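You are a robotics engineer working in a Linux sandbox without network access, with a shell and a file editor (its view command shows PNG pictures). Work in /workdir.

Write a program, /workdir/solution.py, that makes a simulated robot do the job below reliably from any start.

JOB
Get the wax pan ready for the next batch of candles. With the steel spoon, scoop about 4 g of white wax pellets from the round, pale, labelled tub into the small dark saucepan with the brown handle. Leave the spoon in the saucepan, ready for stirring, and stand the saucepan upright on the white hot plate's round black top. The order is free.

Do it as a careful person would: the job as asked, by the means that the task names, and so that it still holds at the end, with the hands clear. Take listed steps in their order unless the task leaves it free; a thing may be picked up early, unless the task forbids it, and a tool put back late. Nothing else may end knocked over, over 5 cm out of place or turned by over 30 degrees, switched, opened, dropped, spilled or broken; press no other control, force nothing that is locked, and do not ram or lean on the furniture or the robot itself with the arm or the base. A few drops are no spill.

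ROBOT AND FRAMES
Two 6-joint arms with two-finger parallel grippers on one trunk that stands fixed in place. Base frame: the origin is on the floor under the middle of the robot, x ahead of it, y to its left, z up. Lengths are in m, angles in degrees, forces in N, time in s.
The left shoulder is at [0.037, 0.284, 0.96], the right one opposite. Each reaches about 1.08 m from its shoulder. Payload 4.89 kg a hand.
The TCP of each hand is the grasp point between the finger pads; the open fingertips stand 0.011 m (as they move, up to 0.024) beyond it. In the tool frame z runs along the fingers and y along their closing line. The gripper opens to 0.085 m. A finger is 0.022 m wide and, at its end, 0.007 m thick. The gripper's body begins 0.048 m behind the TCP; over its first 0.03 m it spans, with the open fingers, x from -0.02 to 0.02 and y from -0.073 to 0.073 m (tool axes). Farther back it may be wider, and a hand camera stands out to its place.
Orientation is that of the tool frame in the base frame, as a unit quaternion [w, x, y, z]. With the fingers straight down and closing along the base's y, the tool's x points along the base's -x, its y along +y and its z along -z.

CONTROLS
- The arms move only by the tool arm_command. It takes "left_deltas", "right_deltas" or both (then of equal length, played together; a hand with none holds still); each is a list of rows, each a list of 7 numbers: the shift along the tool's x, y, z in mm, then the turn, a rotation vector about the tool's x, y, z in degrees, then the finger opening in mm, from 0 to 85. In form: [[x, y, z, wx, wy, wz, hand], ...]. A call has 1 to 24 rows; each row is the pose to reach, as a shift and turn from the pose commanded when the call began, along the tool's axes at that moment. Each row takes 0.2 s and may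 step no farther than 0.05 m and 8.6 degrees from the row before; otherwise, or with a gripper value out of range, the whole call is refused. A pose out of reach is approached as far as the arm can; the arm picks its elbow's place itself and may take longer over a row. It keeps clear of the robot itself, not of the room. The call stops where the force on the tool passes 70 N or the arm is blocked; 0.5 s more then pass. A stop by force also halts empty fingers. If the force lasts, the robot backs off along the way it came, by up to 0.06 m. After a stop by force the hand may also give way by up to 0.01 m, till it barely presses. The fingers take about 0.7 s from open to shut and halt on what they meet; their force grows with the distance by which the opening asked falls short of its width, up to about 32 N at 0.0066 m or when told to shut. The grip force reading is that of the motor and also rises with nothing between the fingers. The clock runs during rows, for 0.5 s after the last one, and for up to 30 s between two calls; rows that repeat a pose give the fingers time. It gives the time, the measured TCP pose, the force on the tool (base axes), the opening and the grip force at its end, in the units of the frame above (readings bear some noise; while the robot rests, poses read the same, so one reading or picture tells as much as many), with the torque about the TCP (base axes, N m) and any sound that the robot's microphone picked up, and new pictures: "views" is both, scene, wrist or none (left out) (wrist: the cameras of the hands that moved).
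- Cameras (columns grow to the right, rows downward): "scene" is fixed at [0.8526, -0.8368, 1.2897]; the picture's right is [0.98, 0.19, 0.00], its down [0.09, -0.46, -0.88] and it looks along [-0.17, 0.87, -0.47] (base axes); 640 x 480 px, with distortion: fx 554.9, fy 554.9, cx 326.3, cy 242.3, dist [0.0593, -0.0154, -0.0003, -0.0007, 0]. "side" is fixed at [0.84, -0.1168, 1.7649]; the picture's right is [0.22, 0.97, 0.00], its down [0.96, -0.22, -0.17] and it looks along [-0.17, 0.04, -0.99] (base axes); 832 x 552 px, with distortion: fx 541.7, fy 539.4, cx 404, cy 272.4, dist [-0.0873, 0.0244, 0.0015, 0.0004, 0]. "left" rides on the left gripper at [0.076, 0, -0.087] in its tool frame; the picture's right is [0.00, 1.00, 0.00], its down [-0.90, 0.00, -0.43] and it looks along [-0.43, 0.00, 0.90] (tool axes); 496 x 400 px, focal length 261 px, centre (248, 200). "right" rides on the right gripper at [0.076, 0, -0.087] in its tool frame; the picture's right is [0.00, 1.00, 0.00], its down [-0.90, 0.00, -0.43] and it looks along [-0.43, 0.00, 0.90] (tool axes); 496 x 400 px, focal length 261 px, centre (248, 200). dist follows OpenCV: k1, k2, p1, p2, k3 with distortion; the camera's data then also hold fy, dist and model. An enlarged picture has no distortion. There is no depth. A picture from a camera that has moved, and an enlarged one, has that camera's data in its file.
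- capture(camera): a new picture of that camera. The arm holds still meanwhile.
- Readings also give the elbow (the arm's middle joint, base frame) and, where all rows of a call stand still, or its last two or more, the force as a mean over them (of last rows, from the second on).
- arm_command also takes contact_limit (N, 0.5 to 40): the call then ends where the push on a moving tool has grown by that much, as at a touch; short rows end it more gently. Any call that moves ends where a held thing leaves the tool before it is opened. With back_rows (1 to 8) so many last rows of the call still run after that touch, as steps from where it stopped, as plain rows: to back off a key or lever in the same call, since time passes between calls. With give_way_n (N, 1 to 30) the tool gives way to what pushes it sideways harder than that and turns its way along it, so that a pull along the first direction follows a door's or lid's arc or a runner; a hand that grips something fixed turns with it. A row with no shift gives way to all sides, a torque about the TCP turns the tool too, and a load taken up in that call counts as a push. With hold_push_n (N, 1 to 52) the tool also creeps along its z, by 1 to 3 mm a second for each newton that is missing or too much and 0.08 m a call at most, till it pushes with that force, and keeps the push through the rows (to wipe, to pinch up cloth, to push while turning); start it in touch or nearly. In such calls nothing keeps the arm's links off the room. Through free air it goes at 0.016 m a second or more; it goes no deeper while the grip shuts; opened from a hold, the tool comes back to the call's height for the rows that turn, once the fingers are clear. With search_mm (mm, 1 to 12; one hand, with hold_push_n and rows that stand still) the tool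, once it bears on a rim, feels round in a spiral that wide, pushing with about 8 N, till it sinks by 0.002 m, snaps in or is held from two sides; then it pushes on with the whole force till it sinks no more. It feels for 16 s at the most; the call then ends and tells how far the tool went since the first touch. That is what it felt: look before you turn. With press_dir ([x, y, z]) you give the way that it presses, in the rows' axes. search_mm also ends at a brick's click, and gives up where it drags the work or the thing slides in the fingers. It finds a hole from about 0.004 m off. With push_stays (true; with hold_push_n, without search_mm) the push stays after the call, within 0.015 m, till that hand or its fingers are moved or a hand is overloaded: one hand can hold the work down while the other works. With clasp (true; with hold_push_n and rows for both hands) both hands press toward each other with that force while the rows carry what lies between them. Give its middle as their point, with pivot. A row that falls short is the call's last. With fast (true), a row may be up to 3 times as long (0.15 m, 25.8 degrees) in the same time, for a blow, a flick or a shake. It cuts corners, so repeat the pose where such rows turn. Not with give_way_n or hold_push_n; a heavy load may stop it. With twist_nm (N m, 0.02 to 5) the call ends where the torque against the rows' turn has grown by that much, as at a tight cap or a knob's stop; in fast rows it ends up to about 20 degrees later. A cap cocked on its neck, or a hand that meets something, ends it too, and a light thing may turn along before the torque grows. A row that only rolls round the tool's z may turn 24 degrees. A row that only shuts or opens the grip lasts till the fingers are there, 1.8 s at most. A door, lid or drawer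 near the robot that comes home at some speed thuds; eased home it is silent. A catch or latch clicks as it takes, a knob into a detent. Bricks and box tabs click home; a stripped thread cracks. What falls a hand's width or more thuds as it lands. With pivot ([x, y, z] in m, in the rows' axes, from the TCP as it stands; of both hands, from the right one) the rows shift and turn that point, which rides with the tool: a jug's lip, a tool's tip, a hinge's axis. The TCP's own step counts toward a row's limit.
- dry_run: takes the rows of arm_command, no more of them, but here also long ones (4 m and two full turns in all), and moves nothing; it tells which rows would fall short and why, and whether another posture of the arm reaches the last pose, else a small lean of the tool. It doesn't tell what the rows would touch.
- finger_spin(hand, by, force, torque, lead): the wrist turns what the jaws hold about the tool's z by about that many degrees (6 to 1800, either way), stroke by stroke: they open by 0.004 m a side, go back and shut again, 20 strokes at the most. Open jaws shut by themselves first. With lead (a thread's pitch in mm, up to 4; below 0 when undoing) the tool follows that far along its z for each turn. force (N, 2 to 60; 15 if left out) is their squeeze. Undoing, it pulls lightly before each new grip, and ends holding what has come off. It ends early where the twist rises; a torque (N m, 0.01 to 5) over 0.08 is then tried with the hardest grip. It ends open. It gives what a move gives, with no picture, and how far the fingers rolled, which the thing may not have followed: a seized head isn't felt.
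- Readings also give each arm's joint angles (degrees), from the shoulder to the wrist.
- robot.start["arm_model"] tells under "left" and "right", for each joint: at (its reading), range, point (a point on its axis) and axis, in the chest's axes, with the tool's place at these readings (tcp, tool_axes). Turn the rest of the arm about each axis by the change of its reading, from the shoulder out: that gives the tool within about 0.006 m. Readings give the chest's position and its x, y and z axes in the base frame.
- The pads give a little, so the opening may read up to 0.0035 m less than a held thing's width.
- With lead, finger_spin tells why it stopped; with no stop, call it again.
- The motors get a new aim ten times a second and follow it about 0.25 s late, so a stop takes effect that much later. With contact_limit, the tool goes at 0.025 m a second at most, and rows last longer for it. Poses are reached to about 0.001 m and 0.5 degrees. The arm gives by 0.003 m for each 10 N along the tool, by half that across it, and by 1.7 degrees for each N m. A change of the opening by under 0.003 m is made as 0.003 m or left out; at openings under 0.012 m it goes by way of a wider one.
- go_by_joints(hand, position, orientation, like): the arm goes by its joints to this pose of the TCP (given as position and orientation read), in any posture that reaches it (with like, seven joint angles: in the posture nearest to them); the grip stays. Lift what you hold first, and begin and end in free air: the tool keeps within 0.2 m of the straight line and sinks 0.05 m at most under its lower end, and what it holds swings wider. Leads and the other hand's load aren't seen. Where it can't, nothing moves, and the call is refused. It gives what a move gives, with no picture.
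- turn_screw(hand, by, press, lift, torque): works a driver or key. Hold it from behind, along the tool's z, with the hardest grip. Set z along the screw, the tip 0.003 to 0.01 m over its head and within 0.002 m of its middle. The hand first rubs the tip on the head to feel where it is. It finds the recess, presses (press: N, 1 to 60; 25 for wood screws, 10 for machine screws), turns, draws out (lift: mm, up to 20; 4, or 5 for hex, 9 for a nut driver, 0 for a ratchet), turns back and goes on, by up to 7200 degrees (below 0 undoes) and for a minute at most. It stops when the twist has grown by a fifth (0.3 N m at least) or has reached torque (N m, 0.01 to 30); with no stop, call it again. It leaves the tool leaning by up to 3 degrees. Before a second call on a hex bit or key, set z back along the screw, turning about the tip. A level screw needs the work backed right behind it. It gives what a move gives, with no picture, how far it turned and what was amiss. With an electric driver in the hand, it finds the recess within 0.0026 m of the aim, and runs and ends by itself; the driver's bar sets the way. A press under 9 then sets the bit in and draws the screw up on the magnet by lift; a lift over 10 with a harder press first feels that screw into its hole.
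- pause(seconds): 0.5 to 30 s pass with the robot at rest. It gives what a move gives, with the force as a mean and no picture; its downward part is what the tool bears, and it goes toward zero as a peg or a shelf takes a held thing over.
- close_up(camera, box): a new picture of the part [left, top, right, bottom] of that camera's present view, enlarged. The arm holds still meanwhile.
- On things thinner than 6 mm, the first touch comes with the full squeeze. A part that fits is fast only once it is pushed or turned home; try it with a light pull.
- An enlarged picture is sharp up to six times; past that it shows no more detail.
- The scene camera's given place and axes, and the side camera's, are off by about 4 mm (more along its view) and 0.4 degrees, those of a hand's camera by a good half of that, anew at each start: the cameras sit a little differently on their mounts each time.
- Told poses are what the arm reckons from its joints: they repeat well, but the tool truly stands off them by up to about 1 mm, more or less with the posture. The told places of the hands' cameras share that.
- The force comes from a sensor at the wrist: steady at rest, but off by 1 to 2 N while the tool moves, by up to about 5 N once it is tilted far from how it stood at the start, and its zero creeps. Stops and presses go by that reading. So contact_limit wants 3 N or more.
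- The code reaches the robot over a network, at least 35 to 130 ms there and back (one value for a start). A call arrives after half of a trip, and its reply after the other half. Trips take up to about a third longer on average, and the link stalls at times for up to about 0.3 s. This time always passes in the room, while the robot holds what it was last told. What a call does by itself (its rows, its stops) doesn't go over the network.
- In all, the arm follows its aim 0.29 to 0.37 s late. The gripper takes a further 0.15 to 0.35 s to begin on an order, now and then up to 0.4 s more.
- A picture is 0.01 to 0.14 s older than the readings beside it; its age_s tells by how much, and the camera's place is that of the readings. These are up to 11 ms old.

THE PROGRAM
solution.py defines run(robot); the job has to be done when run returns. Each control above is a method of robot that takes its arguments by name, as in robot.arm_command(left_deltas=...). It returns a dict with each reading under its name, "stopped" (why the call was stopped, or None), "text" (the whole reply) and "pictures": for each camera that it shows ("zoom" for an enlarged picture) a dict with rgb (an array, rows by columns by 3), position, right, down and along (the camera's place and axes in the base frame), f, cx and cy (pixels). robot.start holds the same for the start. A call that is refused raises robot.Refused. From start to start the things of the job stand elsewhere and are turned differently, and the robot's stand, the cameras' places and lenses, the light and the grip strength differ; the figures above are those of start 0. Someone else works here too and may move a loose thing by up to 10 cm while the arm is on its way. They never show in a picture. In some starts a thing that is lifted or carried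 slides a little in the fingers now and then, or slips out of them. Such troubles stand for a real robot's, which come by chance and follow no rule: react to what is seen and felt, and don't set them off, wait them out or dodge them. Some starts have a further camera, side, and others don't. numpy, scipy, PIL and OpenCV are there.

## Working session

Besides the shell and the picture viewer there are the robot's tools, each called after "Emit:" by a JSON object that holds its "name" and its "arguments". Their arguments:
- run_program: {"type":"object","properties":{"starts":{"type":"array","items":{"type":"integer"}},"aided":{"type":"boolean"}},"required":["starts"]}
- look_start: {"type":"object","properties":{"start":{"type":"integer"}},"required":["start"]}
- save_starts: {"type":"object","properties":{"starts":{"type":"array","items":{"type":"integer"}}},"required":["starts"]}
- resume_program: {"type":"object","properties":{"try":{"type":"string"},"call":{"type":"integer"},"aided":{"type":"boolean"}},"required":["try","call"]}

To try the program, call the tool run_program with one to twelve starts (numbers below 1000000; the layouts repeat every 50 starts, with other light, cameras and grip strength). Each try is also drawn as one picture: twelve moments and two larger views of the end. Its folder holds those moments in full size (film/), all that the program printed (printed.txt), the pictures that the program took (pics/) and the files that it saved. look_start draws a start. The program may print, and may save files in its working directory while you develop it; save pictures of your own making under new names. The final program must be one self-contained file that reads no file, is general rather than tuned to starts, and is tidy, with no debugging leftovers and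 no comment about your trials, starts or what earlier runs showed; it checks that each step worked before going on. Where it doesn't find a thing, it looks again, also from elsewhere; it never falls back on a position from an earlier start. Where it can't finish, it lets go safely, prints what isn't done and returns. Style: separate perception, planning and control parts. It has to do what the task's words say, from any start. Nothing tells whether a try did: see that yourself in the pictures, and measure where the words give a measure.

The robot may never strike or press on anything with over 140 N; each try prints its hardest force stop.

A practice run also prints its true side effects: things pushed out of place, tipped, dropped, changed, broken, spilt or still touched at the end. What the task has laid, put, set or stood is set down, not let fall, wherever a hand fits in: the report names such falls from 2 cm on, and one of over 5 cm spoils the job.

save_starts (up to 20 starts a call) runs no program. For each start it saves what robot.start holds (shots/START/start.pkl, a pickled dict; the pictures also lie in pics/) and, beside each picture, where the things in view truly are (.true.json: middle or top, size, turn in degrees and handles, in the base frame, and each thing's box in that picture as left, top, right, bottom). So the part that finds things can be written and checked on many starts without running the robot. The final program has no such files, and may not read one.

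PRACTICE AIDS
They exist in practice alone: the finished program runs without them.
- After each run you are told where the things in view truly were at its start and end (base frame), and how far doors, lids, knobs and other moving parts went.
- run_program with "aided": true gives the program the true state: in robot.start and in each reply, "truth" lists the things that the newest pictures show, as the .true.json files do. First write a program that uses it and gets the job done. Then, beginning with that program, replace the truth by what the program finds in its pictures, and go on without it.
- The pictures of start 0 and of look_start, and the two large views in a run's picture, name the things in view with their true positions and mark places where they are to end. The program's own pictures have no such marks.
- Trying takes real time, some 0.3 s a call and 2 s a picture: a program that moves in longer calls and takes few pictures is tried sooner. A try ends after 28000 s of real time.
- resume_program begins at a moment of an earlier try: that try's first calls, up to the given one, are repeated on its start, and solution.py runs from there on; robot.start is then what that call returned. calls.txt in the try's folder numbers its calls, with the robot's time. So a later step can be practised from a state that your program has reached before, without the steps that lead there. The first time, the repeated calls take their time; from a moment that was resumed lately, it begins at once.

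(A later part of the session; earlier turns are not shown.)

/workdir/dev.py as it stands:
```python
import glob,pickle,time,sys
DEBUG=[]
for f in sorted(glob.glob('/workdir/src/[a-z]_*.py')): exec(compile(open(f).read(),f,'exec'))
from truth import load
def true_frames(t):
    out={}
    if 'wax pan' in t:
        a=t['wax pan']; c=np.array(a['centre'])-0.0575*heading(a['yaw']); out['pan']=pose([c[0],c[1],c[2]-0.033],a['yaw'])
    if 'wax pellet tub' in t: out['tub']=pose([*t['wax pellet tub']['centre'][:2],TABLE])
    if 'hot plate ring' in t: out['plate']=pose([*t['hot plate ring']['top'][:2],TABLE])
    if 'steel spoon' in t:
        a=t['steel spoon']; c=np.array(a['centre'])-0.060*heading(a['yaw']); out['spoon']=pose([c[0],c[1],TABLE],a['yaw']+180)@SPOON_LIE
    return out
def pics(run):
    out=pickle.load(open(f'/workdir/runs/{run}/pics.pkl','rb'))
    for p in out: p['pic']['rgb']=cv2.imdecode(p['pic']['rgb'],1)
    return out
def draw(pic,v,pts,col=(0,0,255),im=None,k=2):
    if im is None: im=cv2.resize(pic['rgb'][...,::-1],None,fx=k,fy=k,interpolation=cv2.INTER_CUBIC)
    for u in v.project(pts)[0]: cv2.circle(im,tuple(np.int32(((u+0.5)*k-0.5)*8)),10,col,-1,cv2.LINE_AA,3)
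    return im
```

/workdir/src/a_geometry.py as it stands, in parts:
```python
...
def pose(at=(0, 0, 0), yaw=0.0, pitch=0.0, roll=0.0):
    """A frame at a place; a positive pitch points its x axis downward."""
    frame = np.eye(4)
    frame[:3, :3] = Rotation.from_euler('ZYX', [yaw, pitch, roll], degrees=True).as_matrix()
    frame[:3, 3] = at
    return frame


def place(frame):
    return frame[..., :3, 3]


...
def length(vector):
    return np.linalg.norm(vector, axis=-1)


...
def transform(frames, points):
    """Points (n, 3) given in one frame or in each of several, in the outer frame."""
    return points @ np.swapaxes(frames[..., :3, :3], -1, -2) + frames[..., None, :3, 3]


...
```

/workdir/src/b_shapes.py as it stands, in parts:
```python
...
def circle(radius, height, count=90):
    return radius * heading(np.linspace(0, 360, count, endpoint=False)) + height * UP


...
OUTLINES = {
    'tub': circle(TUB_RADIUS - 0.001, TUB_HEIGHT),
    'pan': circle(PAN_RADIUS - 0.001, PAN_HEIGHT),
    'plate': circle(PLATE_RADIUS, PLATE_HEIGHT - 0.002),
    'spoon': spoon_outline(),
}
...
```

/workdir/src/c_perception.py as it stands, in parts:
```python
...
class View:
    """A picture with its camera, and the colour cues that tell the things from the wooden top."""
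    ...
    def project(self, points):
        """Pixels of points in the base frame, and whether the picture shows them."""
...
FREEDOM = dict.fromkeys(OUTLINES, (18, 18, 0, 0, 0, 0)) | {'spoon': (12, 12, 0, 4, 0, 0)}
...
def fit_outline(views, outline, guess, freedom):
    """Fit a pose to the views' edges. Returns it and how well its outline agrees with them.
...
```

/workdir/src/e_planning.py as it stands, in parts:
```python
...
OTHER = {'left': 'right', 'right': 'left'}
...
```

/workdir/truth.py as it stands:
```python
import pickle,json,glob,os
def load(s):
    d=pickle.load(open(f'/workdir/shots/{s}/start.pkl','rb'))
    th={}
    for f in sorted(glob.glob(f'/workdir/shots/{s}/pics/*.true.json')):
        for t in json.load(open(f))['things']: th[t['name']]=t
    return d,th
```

```bash
cd /workdir; for f in runs/025_start*; do echo == $f; grep -v "^  find" $f/log.txt | cut -c1-200; done
```

```text
== runs/025_start1
[0 t=0] work
[0 t=0] survey
[10 t=16.2] stage_pan
[10 t=16.2] take_spoon
[10 t=16.2] pick_spoon
  track spoon agree 0.61 [0.9, -1.7, 0.0] true [1.7, 0.8, 0.0]
   [14 t=46.7] stopped in row 7 (right hand): the force on the tool changed by as much as was asked; the commanded pose now lies on the row's line, as far along as the tool got
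  feel True [0.4, 0.3, 1.7]
  gap 0.014
[17 t=52.0] put_spoon_down
   [20 t=57.5] stopped in row 7 (right hand): the force on the tool changed by as much as was asked; the commanded pose now lies on the row's line, as far along as the tool got
  feel True [0.0, 0.1, 5.6]
[23 t=61.5] pick_spoon
  track spoon agree 0.75 [-0.2, -0.6, -0.0] true [0.8, 0.4, -0.0]
   [27 t=66.5] stopped in row 7 (right hand): the force on the tool changed by as much as was asked; the commanded pose now lies on the row's line, as far along as the tool got
  feel True [0.3, 0.1, 5.2]
  gap 0.012
   [30 t=71.5] stopped in row 10 (right hand): the held thing left the tool; the commanded pose is now the measured one
SETBACK spoon slipped out of the fingers
[30 t=71.5] recover spoon
[31 t=72.4] work
[31 t=72.4] survey
[42 t=96.5] stage_pan
[42 t=96.5] take_spoon
[42 t=96.5] pick_spoon
  track spoon agree 0.65 [0.5, -0.6, 0.0] true [3.6, 2.7, -0.0]
   [46 t=122.5] stopped in row 7 (right hand): the force on the tool changed by as much as was asked; the commanded pose now lies on the row's line, as far along as the tool got
  feel True [0.2, 0.3, 5.1]
SETBACK spoon was not between the fingers
[49 t=126.5] recover spoon
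[50 t=128.4] work
[50 t=128.4] survey
[61 t=152.3] stage_pan
[61 t=152.3] take_spoon
[61 t=152.3] pick_spoon
  track spoon agree 0.76 [1.0, 0.2, 0.0] true [0.7, 0.8, 0.0]
   [65 t=179.4] stopped in row 7 (right hand): the force on the tool changed by as much as was asked; the commanded pose now lies on the row's line, as far along as the tool got
  feel True [0.1, -0.2, 4.9]
  gap 0.012
[68 t=184.7] dose
  [76] WEIGH 0.00 agree 0.94 659.9 -177.9 882.9 90.7 2.3 3.2
[76 t=201.9] scoop 4.0
  yaw 120 drift [0.0, 0.0, 0.0]
  track tub agree 0.50 [0.7, 3.3, 0.0] true [1.0, 2.9, 0.0]
  lift 0.001
  [89] WEIGH 2.21 agree 0.76 660.7 -176.4 881.4 90.0 1.9 -2.6
[89 t=232.9] pour
[89 t=232.9] stage_pan
  track pan agree 0.82 [-0.4, -0.1, 0.0] true [1.1, -1.4, 0.0]
   [92 t=241.7] stopped in row 17 (right hand): the held thing left the tool; the commanded pose is now the measured one
SETBACK spoon slipped out of the fingers
[92 t=241.7] recover spoon
[92 t=241.7] work
[92 t=241.7] survey
[115 t=309.9] stage_pan
[115 t=309.9] take_spoon
[115 t=309.9] pick_spoon
  track spoon agree 0.16 None true None
SETBACK spoon is no longer in its place
[117 t=334.5] recover spoon
[118 t=336.6] work
[118 t=336.6] survey
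[141 t=403.2] stage_pan
[141 t=403.2] take_spoon
[141 t=403.2] pick_spoon
  track spoon agree 0.16 None true None
SETBACK spoon is no longer in its place
[143 t=425.6] recover spoon
[144 t=426.9] work
[144 t=426.9] survey
[167 t=489.4] stage_pan
[167 t=489.4] take_spoon
[167 t=489.4] pick_spoon
  track spoon agree 0.17 None true None
SETBACK spoon is no longer in its place
[169 t=512.8] recover spoon
[170 t=514.1] work
[170 t=514.1] survey
[205 t=618.8] stage_pan
[205 t=618.8] take_spoon
STUCK found no way to reach the spoon   File "<frozen runpy>", line 203, in _run_module_as_main
  File "<frozen runpy>", line 88, in _run_code
  File "solution.py", line 1346, in run
    try: main(spy)
  File "solution.py", line 1278, in run
    job.work()
  File "solution.py", line 1328, in new
    r=old(*a,**k)
  File "solution.py", line 1008, in work
    self.take_spoon()
  File "solution.py", line 1328, in new
    r=old(*a,**k)
  File "solution.py", line 1077, in take_spoon
    self.pick_spoon(needed(self.plan.shifting_grip(self.things['spoon']), 'reach the spoon'))
  File "solution.py", line 984, in needed
    raise Stuck('found no way to ' + what)

[205 t=618.8] let_go
== runs/025_start13
[0 t=0] work
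[0 t=0] survey
[10 t=18.4] stage_pan
[10 t=18.4] take_spoon
[10 t=18.4] pick_spoon
  track spoon agree 0.65 [2.1, 1.2, 0.0] true [-0.3, 2.4, 0.0]
   [14 t=48.4] stopped in row 7 (right hand): the force on the tool changed by as much as was asked; the commanded pose now lies on the row's line, as far along as the tool got
  feel True [0.5, 0.3, 4.8]
  gap 0.0126
[17 t=53.3] dose
  [26] WEIGH 0.00 agree 0.96 723.3 -280.0 887.3 90.7 0.9 -0.6
[26 t=71.3] scoop 4.0
  yaw 120 drift [0.0, 0.0, 0.0]
  track tub agree 0.46 [-2.9, 2.2, 0.0] true [-2.0, 2.8, 0.0]
  lift 0.001
  [40] WEIGH 3.73 agree 0.78 723.5 -279.6 894.9 90.2 -2.1 0.6
[40 t=104.0] pour
[40 t=104.0] stage_pan
  track pan agree 0.76 [2.0, 4.5, 0.0] true [-1.3, 1.2, 0.0]
  [55] WEIGH 0.00 agree 0.96 723.2 -275.8 883.2 89.5 3.8 -1.1
[55 t=147.1] lay_spoon
[55 t=147.1] stage_pan
  track pan agree 0.78 [0.6, -0.1, 0.0] true [-0.7, 1.1, 0.0]
[61 t=159.3] carry_pan
[61 t=159.3] stage_pan
  track pan agree 0.76 [4.4, -2.0, 0.0] true [3.7, -0.8, 0.0]
[64 t=165.9] take_handle
  feel False [-0.2, -0.4, 0.4]
  gap 0.0166
  track plate agree 0.79 [-0.1, 1.5, 0.0] true [-4.3, -0.4, 0.0]
   [77 t=184.4] stopped in row 6 (left hand): the force on the tool changed by as much as was asked; the commanded pose now lies on the row's line, as far along as the tool got
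  feel True [0.4, 1.0, 8.9]
[77 t=184.4] leave_handle
[80 t=187.5] let_go
== runs/025_start3
[0 t=0] work
[0 t=0] survey
[10 t=15.7] stage_pan
[10 t=15.7] take_spoon
[10 t=15.7] pick_spoon
  track spoon agree 0.62 [-1.5, 1.1, 0.0] true [1.0, 2.7, -0.0]
   [14 t=45.7] stopped in row 7 (right hand): the force on the tool changed by as much as was asked; the commanded pose now lies on the row's line, as far along as the tool got
  feel True [0.2, -0.5, 4.8]
  gap 0.0125
[17 t=50.8] dose
  [25] WEIGH 0.00 agree 0.96 739.4 -257.2 882.2 91.1 2.4 0.8
[25 t=68.9] scoop 4.0
  yaw 120 drift [0.0, 0.0, 0.0]
  track tub agree 0.33 [7.3, 6.0, 0.0] true [3.7, 3.9, 0.0]
  lift 0.001
  [38] WEIGH 4.47 agree 0.68 741.0 -255.5 883.1 90.3 2.3 -0.8
[38 t=100.7] shed 0.895
  pitch 42.2499
  track tub agree 0.34 [-8.7, 14.5, 0.0] true [5.1, 0.4, 0.0]
  [50] WEIGH 4.25 agree 0.70 740.6 -257.4 883.6 90.2 0.7 -0.2
[50 t=126.8] pour
[50 t=126.8] stage_pan
  track pan agree 0.74 [5.4, -2.1, 0.0] true [0.9, 2.6, 0.0]
   [56 t=147.1] stopped in row 5 (right hand): the held thing left the tool; the commanded pose is now the measured one
SETBACK spoon slipped out of the fingers
[56 t=147.1] recover spoon
[56 t=147.1] work
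[56 t=147.1] survey
[92 t=259.6] stage_pan
[92 t=259.6] take_spoon
[92 t=259.6] pick_spoon
  track spoon agree 0.16 None true None
SETBACK spoon is no longer in its place
[94 t=283.2] recover spoon
[95 t=284.4] work
[95 t=284.4] survey
[106 t=309.9] stage_pan
[106 t=309.9] take_spoon
STUCK found no way to reach the spoon   File "<frozen runpy>", line 203, in _run_module_as_main
  File "<frozen runpy>", line 88, in _run_code
  File "solution.py", line 1346, in run
    try: main(spy)
  File "solution.py", line 1278, in run
    job.work()
  File "solution.py", line 1328, in new
    r=old(*a,**k)
  File "solution.py", line 1008, in work
    self.take_spoon()
  File "solution.py", line 1328, in new
    r=old(*a,**k)
  File "solution.py", line 1077, in take_spoon
    self.pick_spoon(needed(self.plan.shifting_grip(self.things['spoon']), 'reach the spoon'))
  File "solution.py", line 984, in needed
    raise Stuck('found no way to ' + what)

[106 t=309.9] let_go
== runs/025_start4
[0 t=0] work
[0 t=0] survey
[10 t=19.0] stage_pan
[13 t=51.1] take_handle
  feel False [-0.1, 0.4, 0.1]
  gap 0.0175
[17 t=63.0] leave_handle
[20 t=69.8] take_spoon
[20 t=69.8] pick_spoon
  track spoon agree 0.65 [1.3, 4.2, -0.0] true [-2.4, 4.8, -0.0]
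   [24 t=80.1] stopped in row 7 (right hand): the force on the tool changed by as much as was asked; the commanded pose now lies on the row's line, as far along as the tool got
  feel True [0.3, 1.1, 4.9]
  gap 0.0127
[27 t=85.7] dose
  [35] WEIGH 0.00 agree 0.95 718.4 -202.6 887.3 90.5 -0.2 -3.7
[35 t=103.5] scoop 4.0
  yaw 120 drift [0.0, 0.0, 0.0]
  track tub agree 0.34 [2.8, 2.9, 0.0] true [0.1, 4.4, 0.0]
  lift 0.001
  [48] WEIGH 3.58 agree 0.79 718.4 -201.9 888.4 90.7 0.3 -1.5
[48 t=134.3] pour
[48 t=134.3] stage_pan
  track pan agree 0.59 [-0.8, 4.2, 0.0] true [-2.4, 3.9, 0.0]
  [62] WEIGH 0.08 agree 0.90 717.0 -201.8 885.2 90.1 -0.0 1.0
[62 t=177.4] scoop 0.4989
  yaw 180 drift [3.0, 3.0, 0.0]
  track tub agree 0.30 [-2.9, -1.5, 0.0] true [-2.8, 1.9, 0.0]
  lift 0.007
  [75] WEIGH 1.42 agree 0.78 719.4 -202.4 885.9 90.0 0.2 -0.5
[75 t=212.8] shed 0.3506
  pitch 69.9658
  track tub agree 0.37 [4.5, 1.5, 0.0] true [1.7, 3.3, 0.0]
  [87] WEIGH 0.63 agree 0.83 718.9 -201.8 886.1 90.2 0.3 0.1
[87 t=244.0] pour
[87 t=244.0] stage_pan
  track pan agree 0.65 [0.2, 0.3, 0.0] true [-2.2, 4.1, 0.0]
  [101] WEIGH 0.14 agree 0.85 719.1 -202.6 887.8 90.2 0.4 -1.2
[101 t=285.6] lay_spoon
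[101 t=285.6] stage_pan
  track pan agree 0.63 [1.1, 0.7, 0.0] true [-1.1, 4.8, 0.0]
[107 t=299.2] carry_pan
[107 t=299.2] stage_pan
  track pan agree 0.84 [-2.0, -1.8, 0.0] true [-3.1, 2.0, 0.0]
[110 t=306.0] take_handle
  feel False [0.4, -0.4, 0.3]
  gap 0.0168
  track plate agree 0.83 [3.3, 2.0, 0.0] true [1.4, 4.4, 0.0]
   [124 t=328.1] stopped in row 7 (left hand): the force on the tool changed by as much as was asked; the commanded pose now lies on the row's line, as far along as the tool got
  feel True [-0.2, 0.4, 7.1]
[124 t=328.1] leave_handle
[127 t=331.2] let_go
```

```bash
cd /workdir && for f in runs/02[2-5]_start*; do echo $f $(stat -c %w $f | cut -c12-19) first-pic $(stat -c %y $(ls -tr $f/pics/*.png | head -1) | cut -c12-19) last $(stat -c %y $(ls -t $f/pics/*.png | head -1)| cut -c12-19) film $(stat -c %y $f/film.png | cut -c12-19); done; ls -l --time-style=full-iso runs/025_start13/pics/*.png | awk '{print substr($7,1,8),$9}' | sed 's#runs.*/##' | paste - - - -; ls runs/025_start13; uptime
```

```text
runs/022_start4 21:05:44 first-pic 00:00:00 last 00:00:00 film 00:00:00
runs/023_start4 21:09:34 first-pic 00:00:00 last 00:00:00 film 00:00:00
runs/024_start1 21:27:42 first-pic 00:00:00 last 00:00:00 film 00:00:00
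runs/024_start13 21:27:42 first-pic 00:00:00 last 00:00:00 film 00:00:00
runs/024_start3 21:27:42 first-pic 00:00:00 last 00:00:00 film 00:00:00
runs/024_start4 21:27:41 first-pic 00:00:00 last 00:00:00 film 00:00:00
runs/025_start1 21:29:49 first-pic 00:00:00 last 00:00:00 film 00:00:00
runs/025_start13 21:29:48 first-pic 00:00:00 last 00:00:00 film 00:00:00
runs/025_start3 21:29:44 first-pic 00:00:00 last 00:00:00 film 00:00:00
runs/025_start4 21:29:44 first-pic 00:00:00 last 00:00:00 film 00:00:00
00:00:00 000_left.png	00:00:00 000_right.png	00:00:00 000_scene.png	00:00:00 000_side.png
00:00:00 004_left.png	00:00:00 006_left.png	00:00:00 010_right.png	00:00:00 013_right.png
00:00:00 016_right.png	00:00:00 026_zoom.png	00:00:00 028_zoom.png	00:00:00 030_zoom.png
00:00:00 035_right.png	00:00:00 044_zoom.png	00:00:00 046_zoom.png	00:00:00 048_zoom.png
00:00:00 054_right.png	00:00:00 064_zoom.png	00:00:00 066_zoom.png	00:00:00 068_zoom.png
00:00:00 073_right.png	00:00:00 078_right.png	00:00:00 082_left.png	00:00:00 086_right.png
00:00:00 088_left.png	00:00:00 091_left.png	00:00:00 093_left.png	00:00:00 094_right.png
00:00:00 100_right.png			
calls.txt
film
film.png
log.txt
pics
pics.pkl
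printed.txt
solution.py
 00:41:10 up  3:55,  0 users,  load average: 0.05, 0.01, 0.00
```

View /workdir/runs/025_start13/film.png

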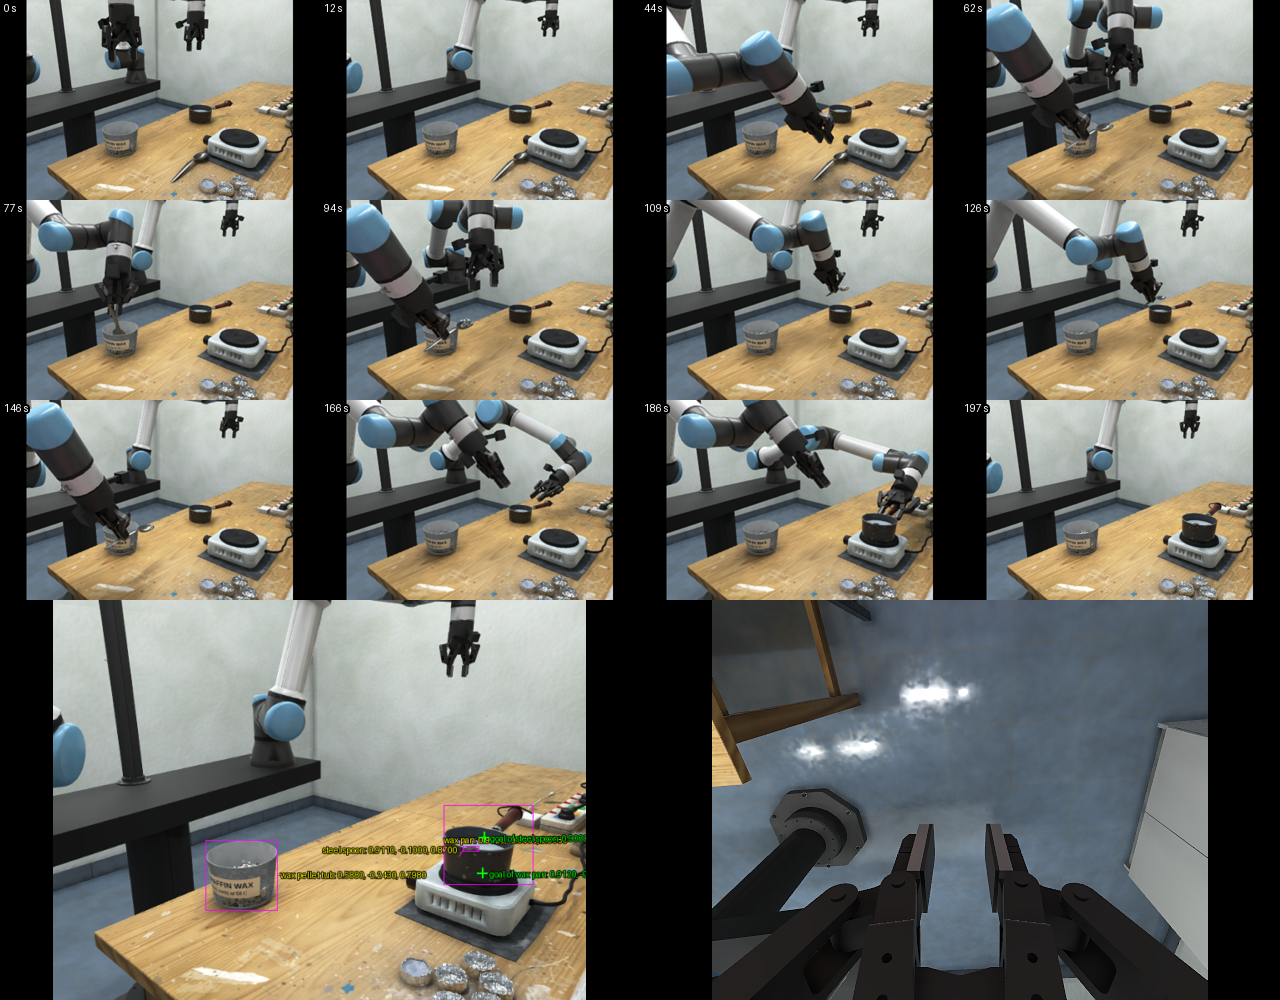

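```bash
cd /workdir && for r in 13 4 3; do echo start $r; stat -c '%w %n' runs/025_start$r/pics/*.png | awk '{print substr($2,1,5),$4}' | sed 's#runs.*/##;s/.png//' | awk '$1!=p{printf "%s %s, ",$1,$2; p=$1}'; echo; done
```

```text
start 13
21:29 000_left, 21:30 004_left, 21:31 016_right, 21:32 026_zoom, 21:34 044_zoom, 21:35 048_zoom, 21:43 064_zoom, 21:44 068_zoom, 21:45 073_right, 21:50 078_right, 21:55 082_left, 22:01 086_right, 22:02 088_left, 22:03 091_left, 22:07 093_left, 22:11 100_right, 
start 4
21:29 000_left, 21:30 010_right, 21:31 017_left, 21:32 030_right, 21:33 041_zoom, 21:34 049_right, 21:36 058_zoom, 21:37 066_right, 21:45 076_zoom, 21:47 084_right, 21:50 092_zoom, 21:51 094_zoom, 21:52 100_right, 21:54 106_zoom, 21:55 114_right, 21:59 123_zoom, 22:00 127_zoom, 22:01 130_right, 22:05 135_right, 22:11 138_left, 22:16 143_right, 22:17 145_left, 22:19 147_left, 22:24 150_left, 22:28 157_right, 
start 3
21:29 000_left, 21:30 010_right, 21:31 016_right, 21:32 031_zoom, 21:34 044_zoom, 21:35 052_right, 21:36 059_zoom, 21:37 067_right, 21:54 078_left, 21:55 080_left, 22:05 085_right, 22:06 088_right, 22:25 092_left, 22:26 094_left, 22:31 098_right, 22:32 100_right, 22:49 106_left, 22:51 108_left, 22:56 112_right, 22:57 114_right, 23:08 119_right, 23:12 123_left, 23:13 125_left, 23:17 130_right, 23:18 132_right, 
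```

```bash
cd /workdir && python - <<'E'
from dev import *
ims=[]
for r,calls in (('025_start3',(27,41)),('025_start4',(37,64)),('025_start13',(28,)),('025_start1',(78,))):
    P=pics(r)
    for c in calls:
        p=min((p for p in P if p['cam']=='right'),key=lambda p:abs(p['call']-c)); v=View(p['pic']); T=true_frames(p['truth'])['tub']
        f,a=fit_outline([v],OUTLINES['tub'],T,FREEDOM['tub']); o=[]
        for rad in (0.052,0.053,0.054,0.055,0.056):
            g,b=fit_outline([v],circle(rad,0.075),T,FREEDOM['tub']); o.append((round(float(b),2),*((place(g)-place(T))[:2]*1000).round(1).tolist()))
        print(r,p['call'],o)
        ims.append(draw(p['pic'],v,transform(f,OUTLINES['tub'][::2]))[60:540,256:736])
cv2.imwrite('tmp/m.png',np.vstack([np.hstack(ims[:3]),np.hstack(ims[3:])]))
E
```

```text
025_start3 27 [(0.37, 5.5, 4.8), (0.38, 5.1, 4.2), (0.33, 3.8, 3.9), (0.37, 1.6, 3.9), (0.51, -0.5, 2.8)]
025_start3 40 [(0.42, 5.9, -2.3), (0.43, 5.7, -0.6), (0.34, 5.1, 0.4), (0.36, 0.2, -1.8), (0.51, 1.0, -1.0)]
025_start4 37 [(0.35, 2.0, 5.9), (0.35, 1.3, 4.0), (0.34, 0.1, 4.4), (0.42, -1.4, 4.0), (0.54, -2.3, 3.2)]
025_start4 64 [(0.35, -3.9, -6.8), (0.3, -4.3, -5.6), (0.31, -2.4, 1.8), (0.39, -6.6, -1.9), (0.49, -1.7, -1.0)]
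025_start13 28 [(0.31, 2.4, 3.3), (0.34, -2.8, 3.7), (0.46, -2.0, 2.9), (0.62, -0.9, 1.3), (0.63, -0.3, 0.4)]
025_start1 78 [(0.29, -1.6, 6.0), (0.35, 0.4, 4.2), (0.5, 1.0, 2.8), (0.64, 1.6, 1.1), (0.6, 1.6, 0.4)]
```

View /workdir/tmp/m.png

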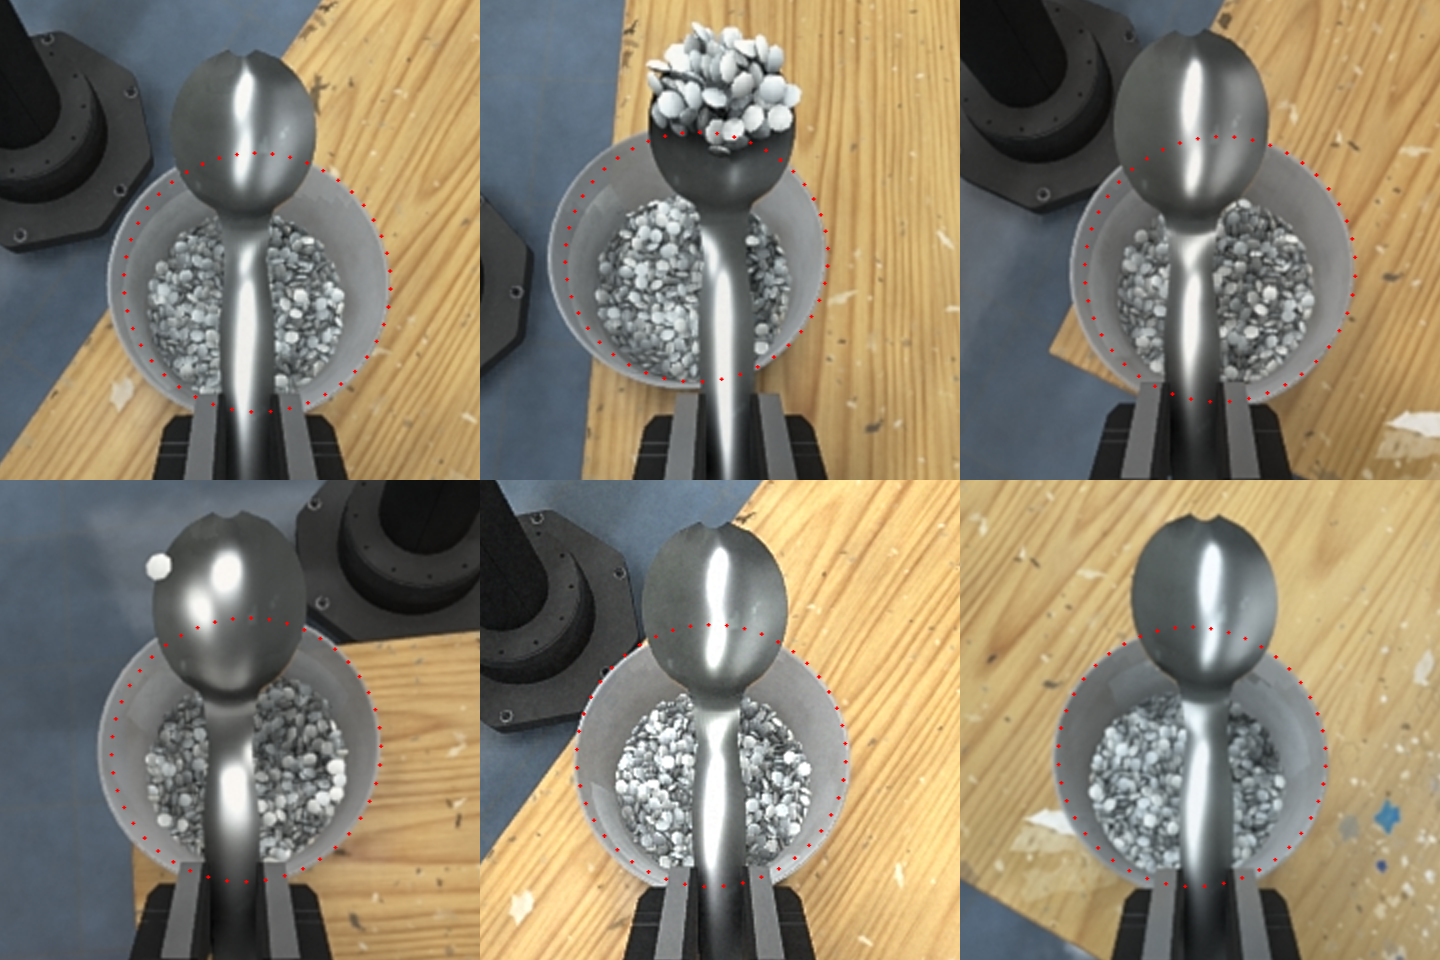

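```bash
cd /workdir && python - <<'E'
from dev import *
res={}
for r in ('025_start3','025_start4','025_start13','025_start1'):
    for p in pics(r):
        if p['cam'] not in OTHER or p['call']==0 or p['call']>(92 if r[-2:] in('t1','t3') else 200): continue
        v=View(p['pic']); T=true_frames(p['truth'])
        for n,rads,h in (('tub',(0.055,0.056),0.075),('pan',(0.048,0.049),0.055),('plate',(0.055,),0.064)):
            if n not in T or v.project(transform(T[n],OUTLINES[n]))[1].mean()<0.7 or length(v.eye-place(T[n]))>0.4: continue
            for rad in rads:
                g,b=fit_outline([v],circle(rad,h),T[n],(9,9,5,0,0,0)); res.setdefault((n,rad,r[4:],p['cam']),[]).append([b,*(place(g)-place(T[n]))*1000])
for k,v in sorted(res.items()): print(*k,len(v),np.median(v,0).round(2),'min',np.min(v,0)[0].round(2))
E
```

```text
pan 0.048 start1 right 1 [ 0.83  2.11 -3.24  5.29] min 0.83
pan 0.048 start13 left 4 [ 0.84  5.88  1.42 -0.66] min 0.72
pan 0.048 start13 right 5 [ 0.81 -0.72 -0.55  3.63] min 0.78
pan 0.048 start3 right 1 [ 0.84  1.51 -2.63  9.23] min 0.84
pan 0.048 start4 left 4 [ 0.88 -2.85  5.02  0.73] min 0.85
pan 0.048 start4 right 6 [ 0.79 -0.19  0.82  7.71] min 0.69
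pan 0.049 start1 right 1 [ 0.83  2.14 -2.02  0.64] min 0.83
pan 0.049 start13 left 4 [ 0.85  5.26 -0.11 -2.34] min 0.69
pan 0.049 start13 right 5 [ 0.81 -0.84  0.87 -1.45] min 0.76
pan 0.049 start3 right 1 [ 0.84  1.61 -1.43  4.83] min 0.84
pan 0.049 start4 left 4 [ 0.87 -2.05  2.74 -1.42] min 0.85
pan 0.049 start4 right 6 [ 0.78 -0.38  1.95  3.52] min 0.69
plate 0.055 start1 right 2 [ 0.84  2.89  0.82 -1.71] min 0.84
plate 0.055 start13 right 3 [ 0.58 -4.9  -0.57  0.66] min 0.55
plate 0.055 start4 right 3 [ 0.57 -4.6   0.25  4.17] min 0.52
tub 0.055 start1 right 1 [0.64 1.77 0.56 1.31] min 0.64
tub 0.055 start13 right 1 [ 0.64 -0.04  0.01  2.48] min 0.64
tub 0.055 start3 right 2 [ 0.63  1.79 -1.48  8.55] min 0.63
tub 0.055 start4 right 3 [ 0.65 -1.41  0.74  7.09] min 0.64
tub 0.056 start1 right 1 [ 0.64  1.4   1.5  -2.27] min 0.64
tub 0.056 start13 right 1 [ 0.64 -0.54  0.84 -1.17] min 0.64
tub 0.056 start3 right 2 [ 0.63  1.49 -0.36  5.05] min 0.63
tub 0.056 start4 right 3 [ 0.65 -1.97  1.4   3.55] min 0.64
```

```bash
cd /workdir && python - <<'E'
from dev import *
ims=[]
for r,calls in (('025_start1',(12,25,44,63)),('025_start4',(22,)),('025_start3',(12,)),('025_start13',(12,))):
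    P=pics(r)
    for c in calls:
        p=min((p for p in P if p['cam']=='right'),key=lambda p:abs(p['call']-c)); v=View(p['pic']); T=true_frames(p['truth'])['spoon']; o=[]
        for roll in (0,13.5,27,193.5):
            g,b=fit_outline([v],OUTLINES['spoon'],T@pose(roll=roll),(12,12,5,4,0,0)); o.append((round(float(b),2),*((place(g)-place(T))*1000).round(1).tolist()))
            if roll==0: ims.append(draw(p['pic'],v,transform(g,OUTLINES['spoon'][::2]))[100:540,376:616])
        g,b=fit_outline([v],OUTLINES['spoon'],T@pose(roll=13.5),(12,12,5,4,0,15))
        print(r,p['call'],o,Rotation.from_matrix(g[:3,:3]).as_euler('ZYX',degrees=True).round(1),p['truth']['steel spoon']['size'])
cv2.imwrite('tmp/m.png',np.hstack(ims))
E
```

```text
025_start1 12 [(0.6, 1.6, 0.7, 1.1), (0.6, 1.9, 0.6, 2.0), (0.47, 1.4, 1.0, -5.6), (0.61, 1.8, 0.6, 2.4)] [ 90.3   0.  -13.8] [0.172, 0.041, 0.017]
025_start1 25 [(0.76, 1.2, 1.4, -2.4), (0.75, 1.5, 1.0, -1.8), (0.69, 0.8, -0.1, -3.3), (0.75, 1.5, 1.0, -1.6)] [ 89.7   0.  -10.5] [0.172, 0.041, 0.017]
025_start1 44 [(0.75, 4.1, 4.7, -10.2), (0.77, 4.0, 4.0, -8.7), (0.75, 3.4, 1.0, -0.9), (0.76, 4.1, 4.1, -8.8)] [93.8  0.   9.5] [0.172, 0.041, 0.017]
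025_start1 63 [(0.75, 0.5, 2.1, -2.9), (0.75, 1.0, 1.9, -2.2), (0.71, 2.7, -2.9, 7.4), (0.76, 1.1, 1.6, -1.5)] [119.8  -0.  -10.8] [0.172, 0.041, 0.017]
025_start4 22 [(0.65, -2.9, 2.6, 4.8), (0.61, -2.3, 3.4, -0.5), (0.6, -2.9, 3.1, -3.0), (0.61, -2.4, 2.9, 2.1)] [ 93.7  -0.  -12.1] [0.172, 0.041, 0.017]
025_start3 12 [(0.63, 0.0, 0.3, 6.5), (0.59, 0.6, 0.7, 2.6), (0.58, -0.0, 0.6, -0.6), (0.6, 0.6, 0.5, 3.8)] [ 86.5   0.  -12.1] [0.172, 0.041, 0.017]
025_start13 12 [(0.65, -0.3, 2.4, -0.1), (0.63, -0.0, 2.3, 0.7), (0.57, -0.8, 1.6, -2.5), (0.63, -0.0, 2.4, 1.0)] [ 85.1   0.  -13.7] [0.172, 0.041, 0.017]
```

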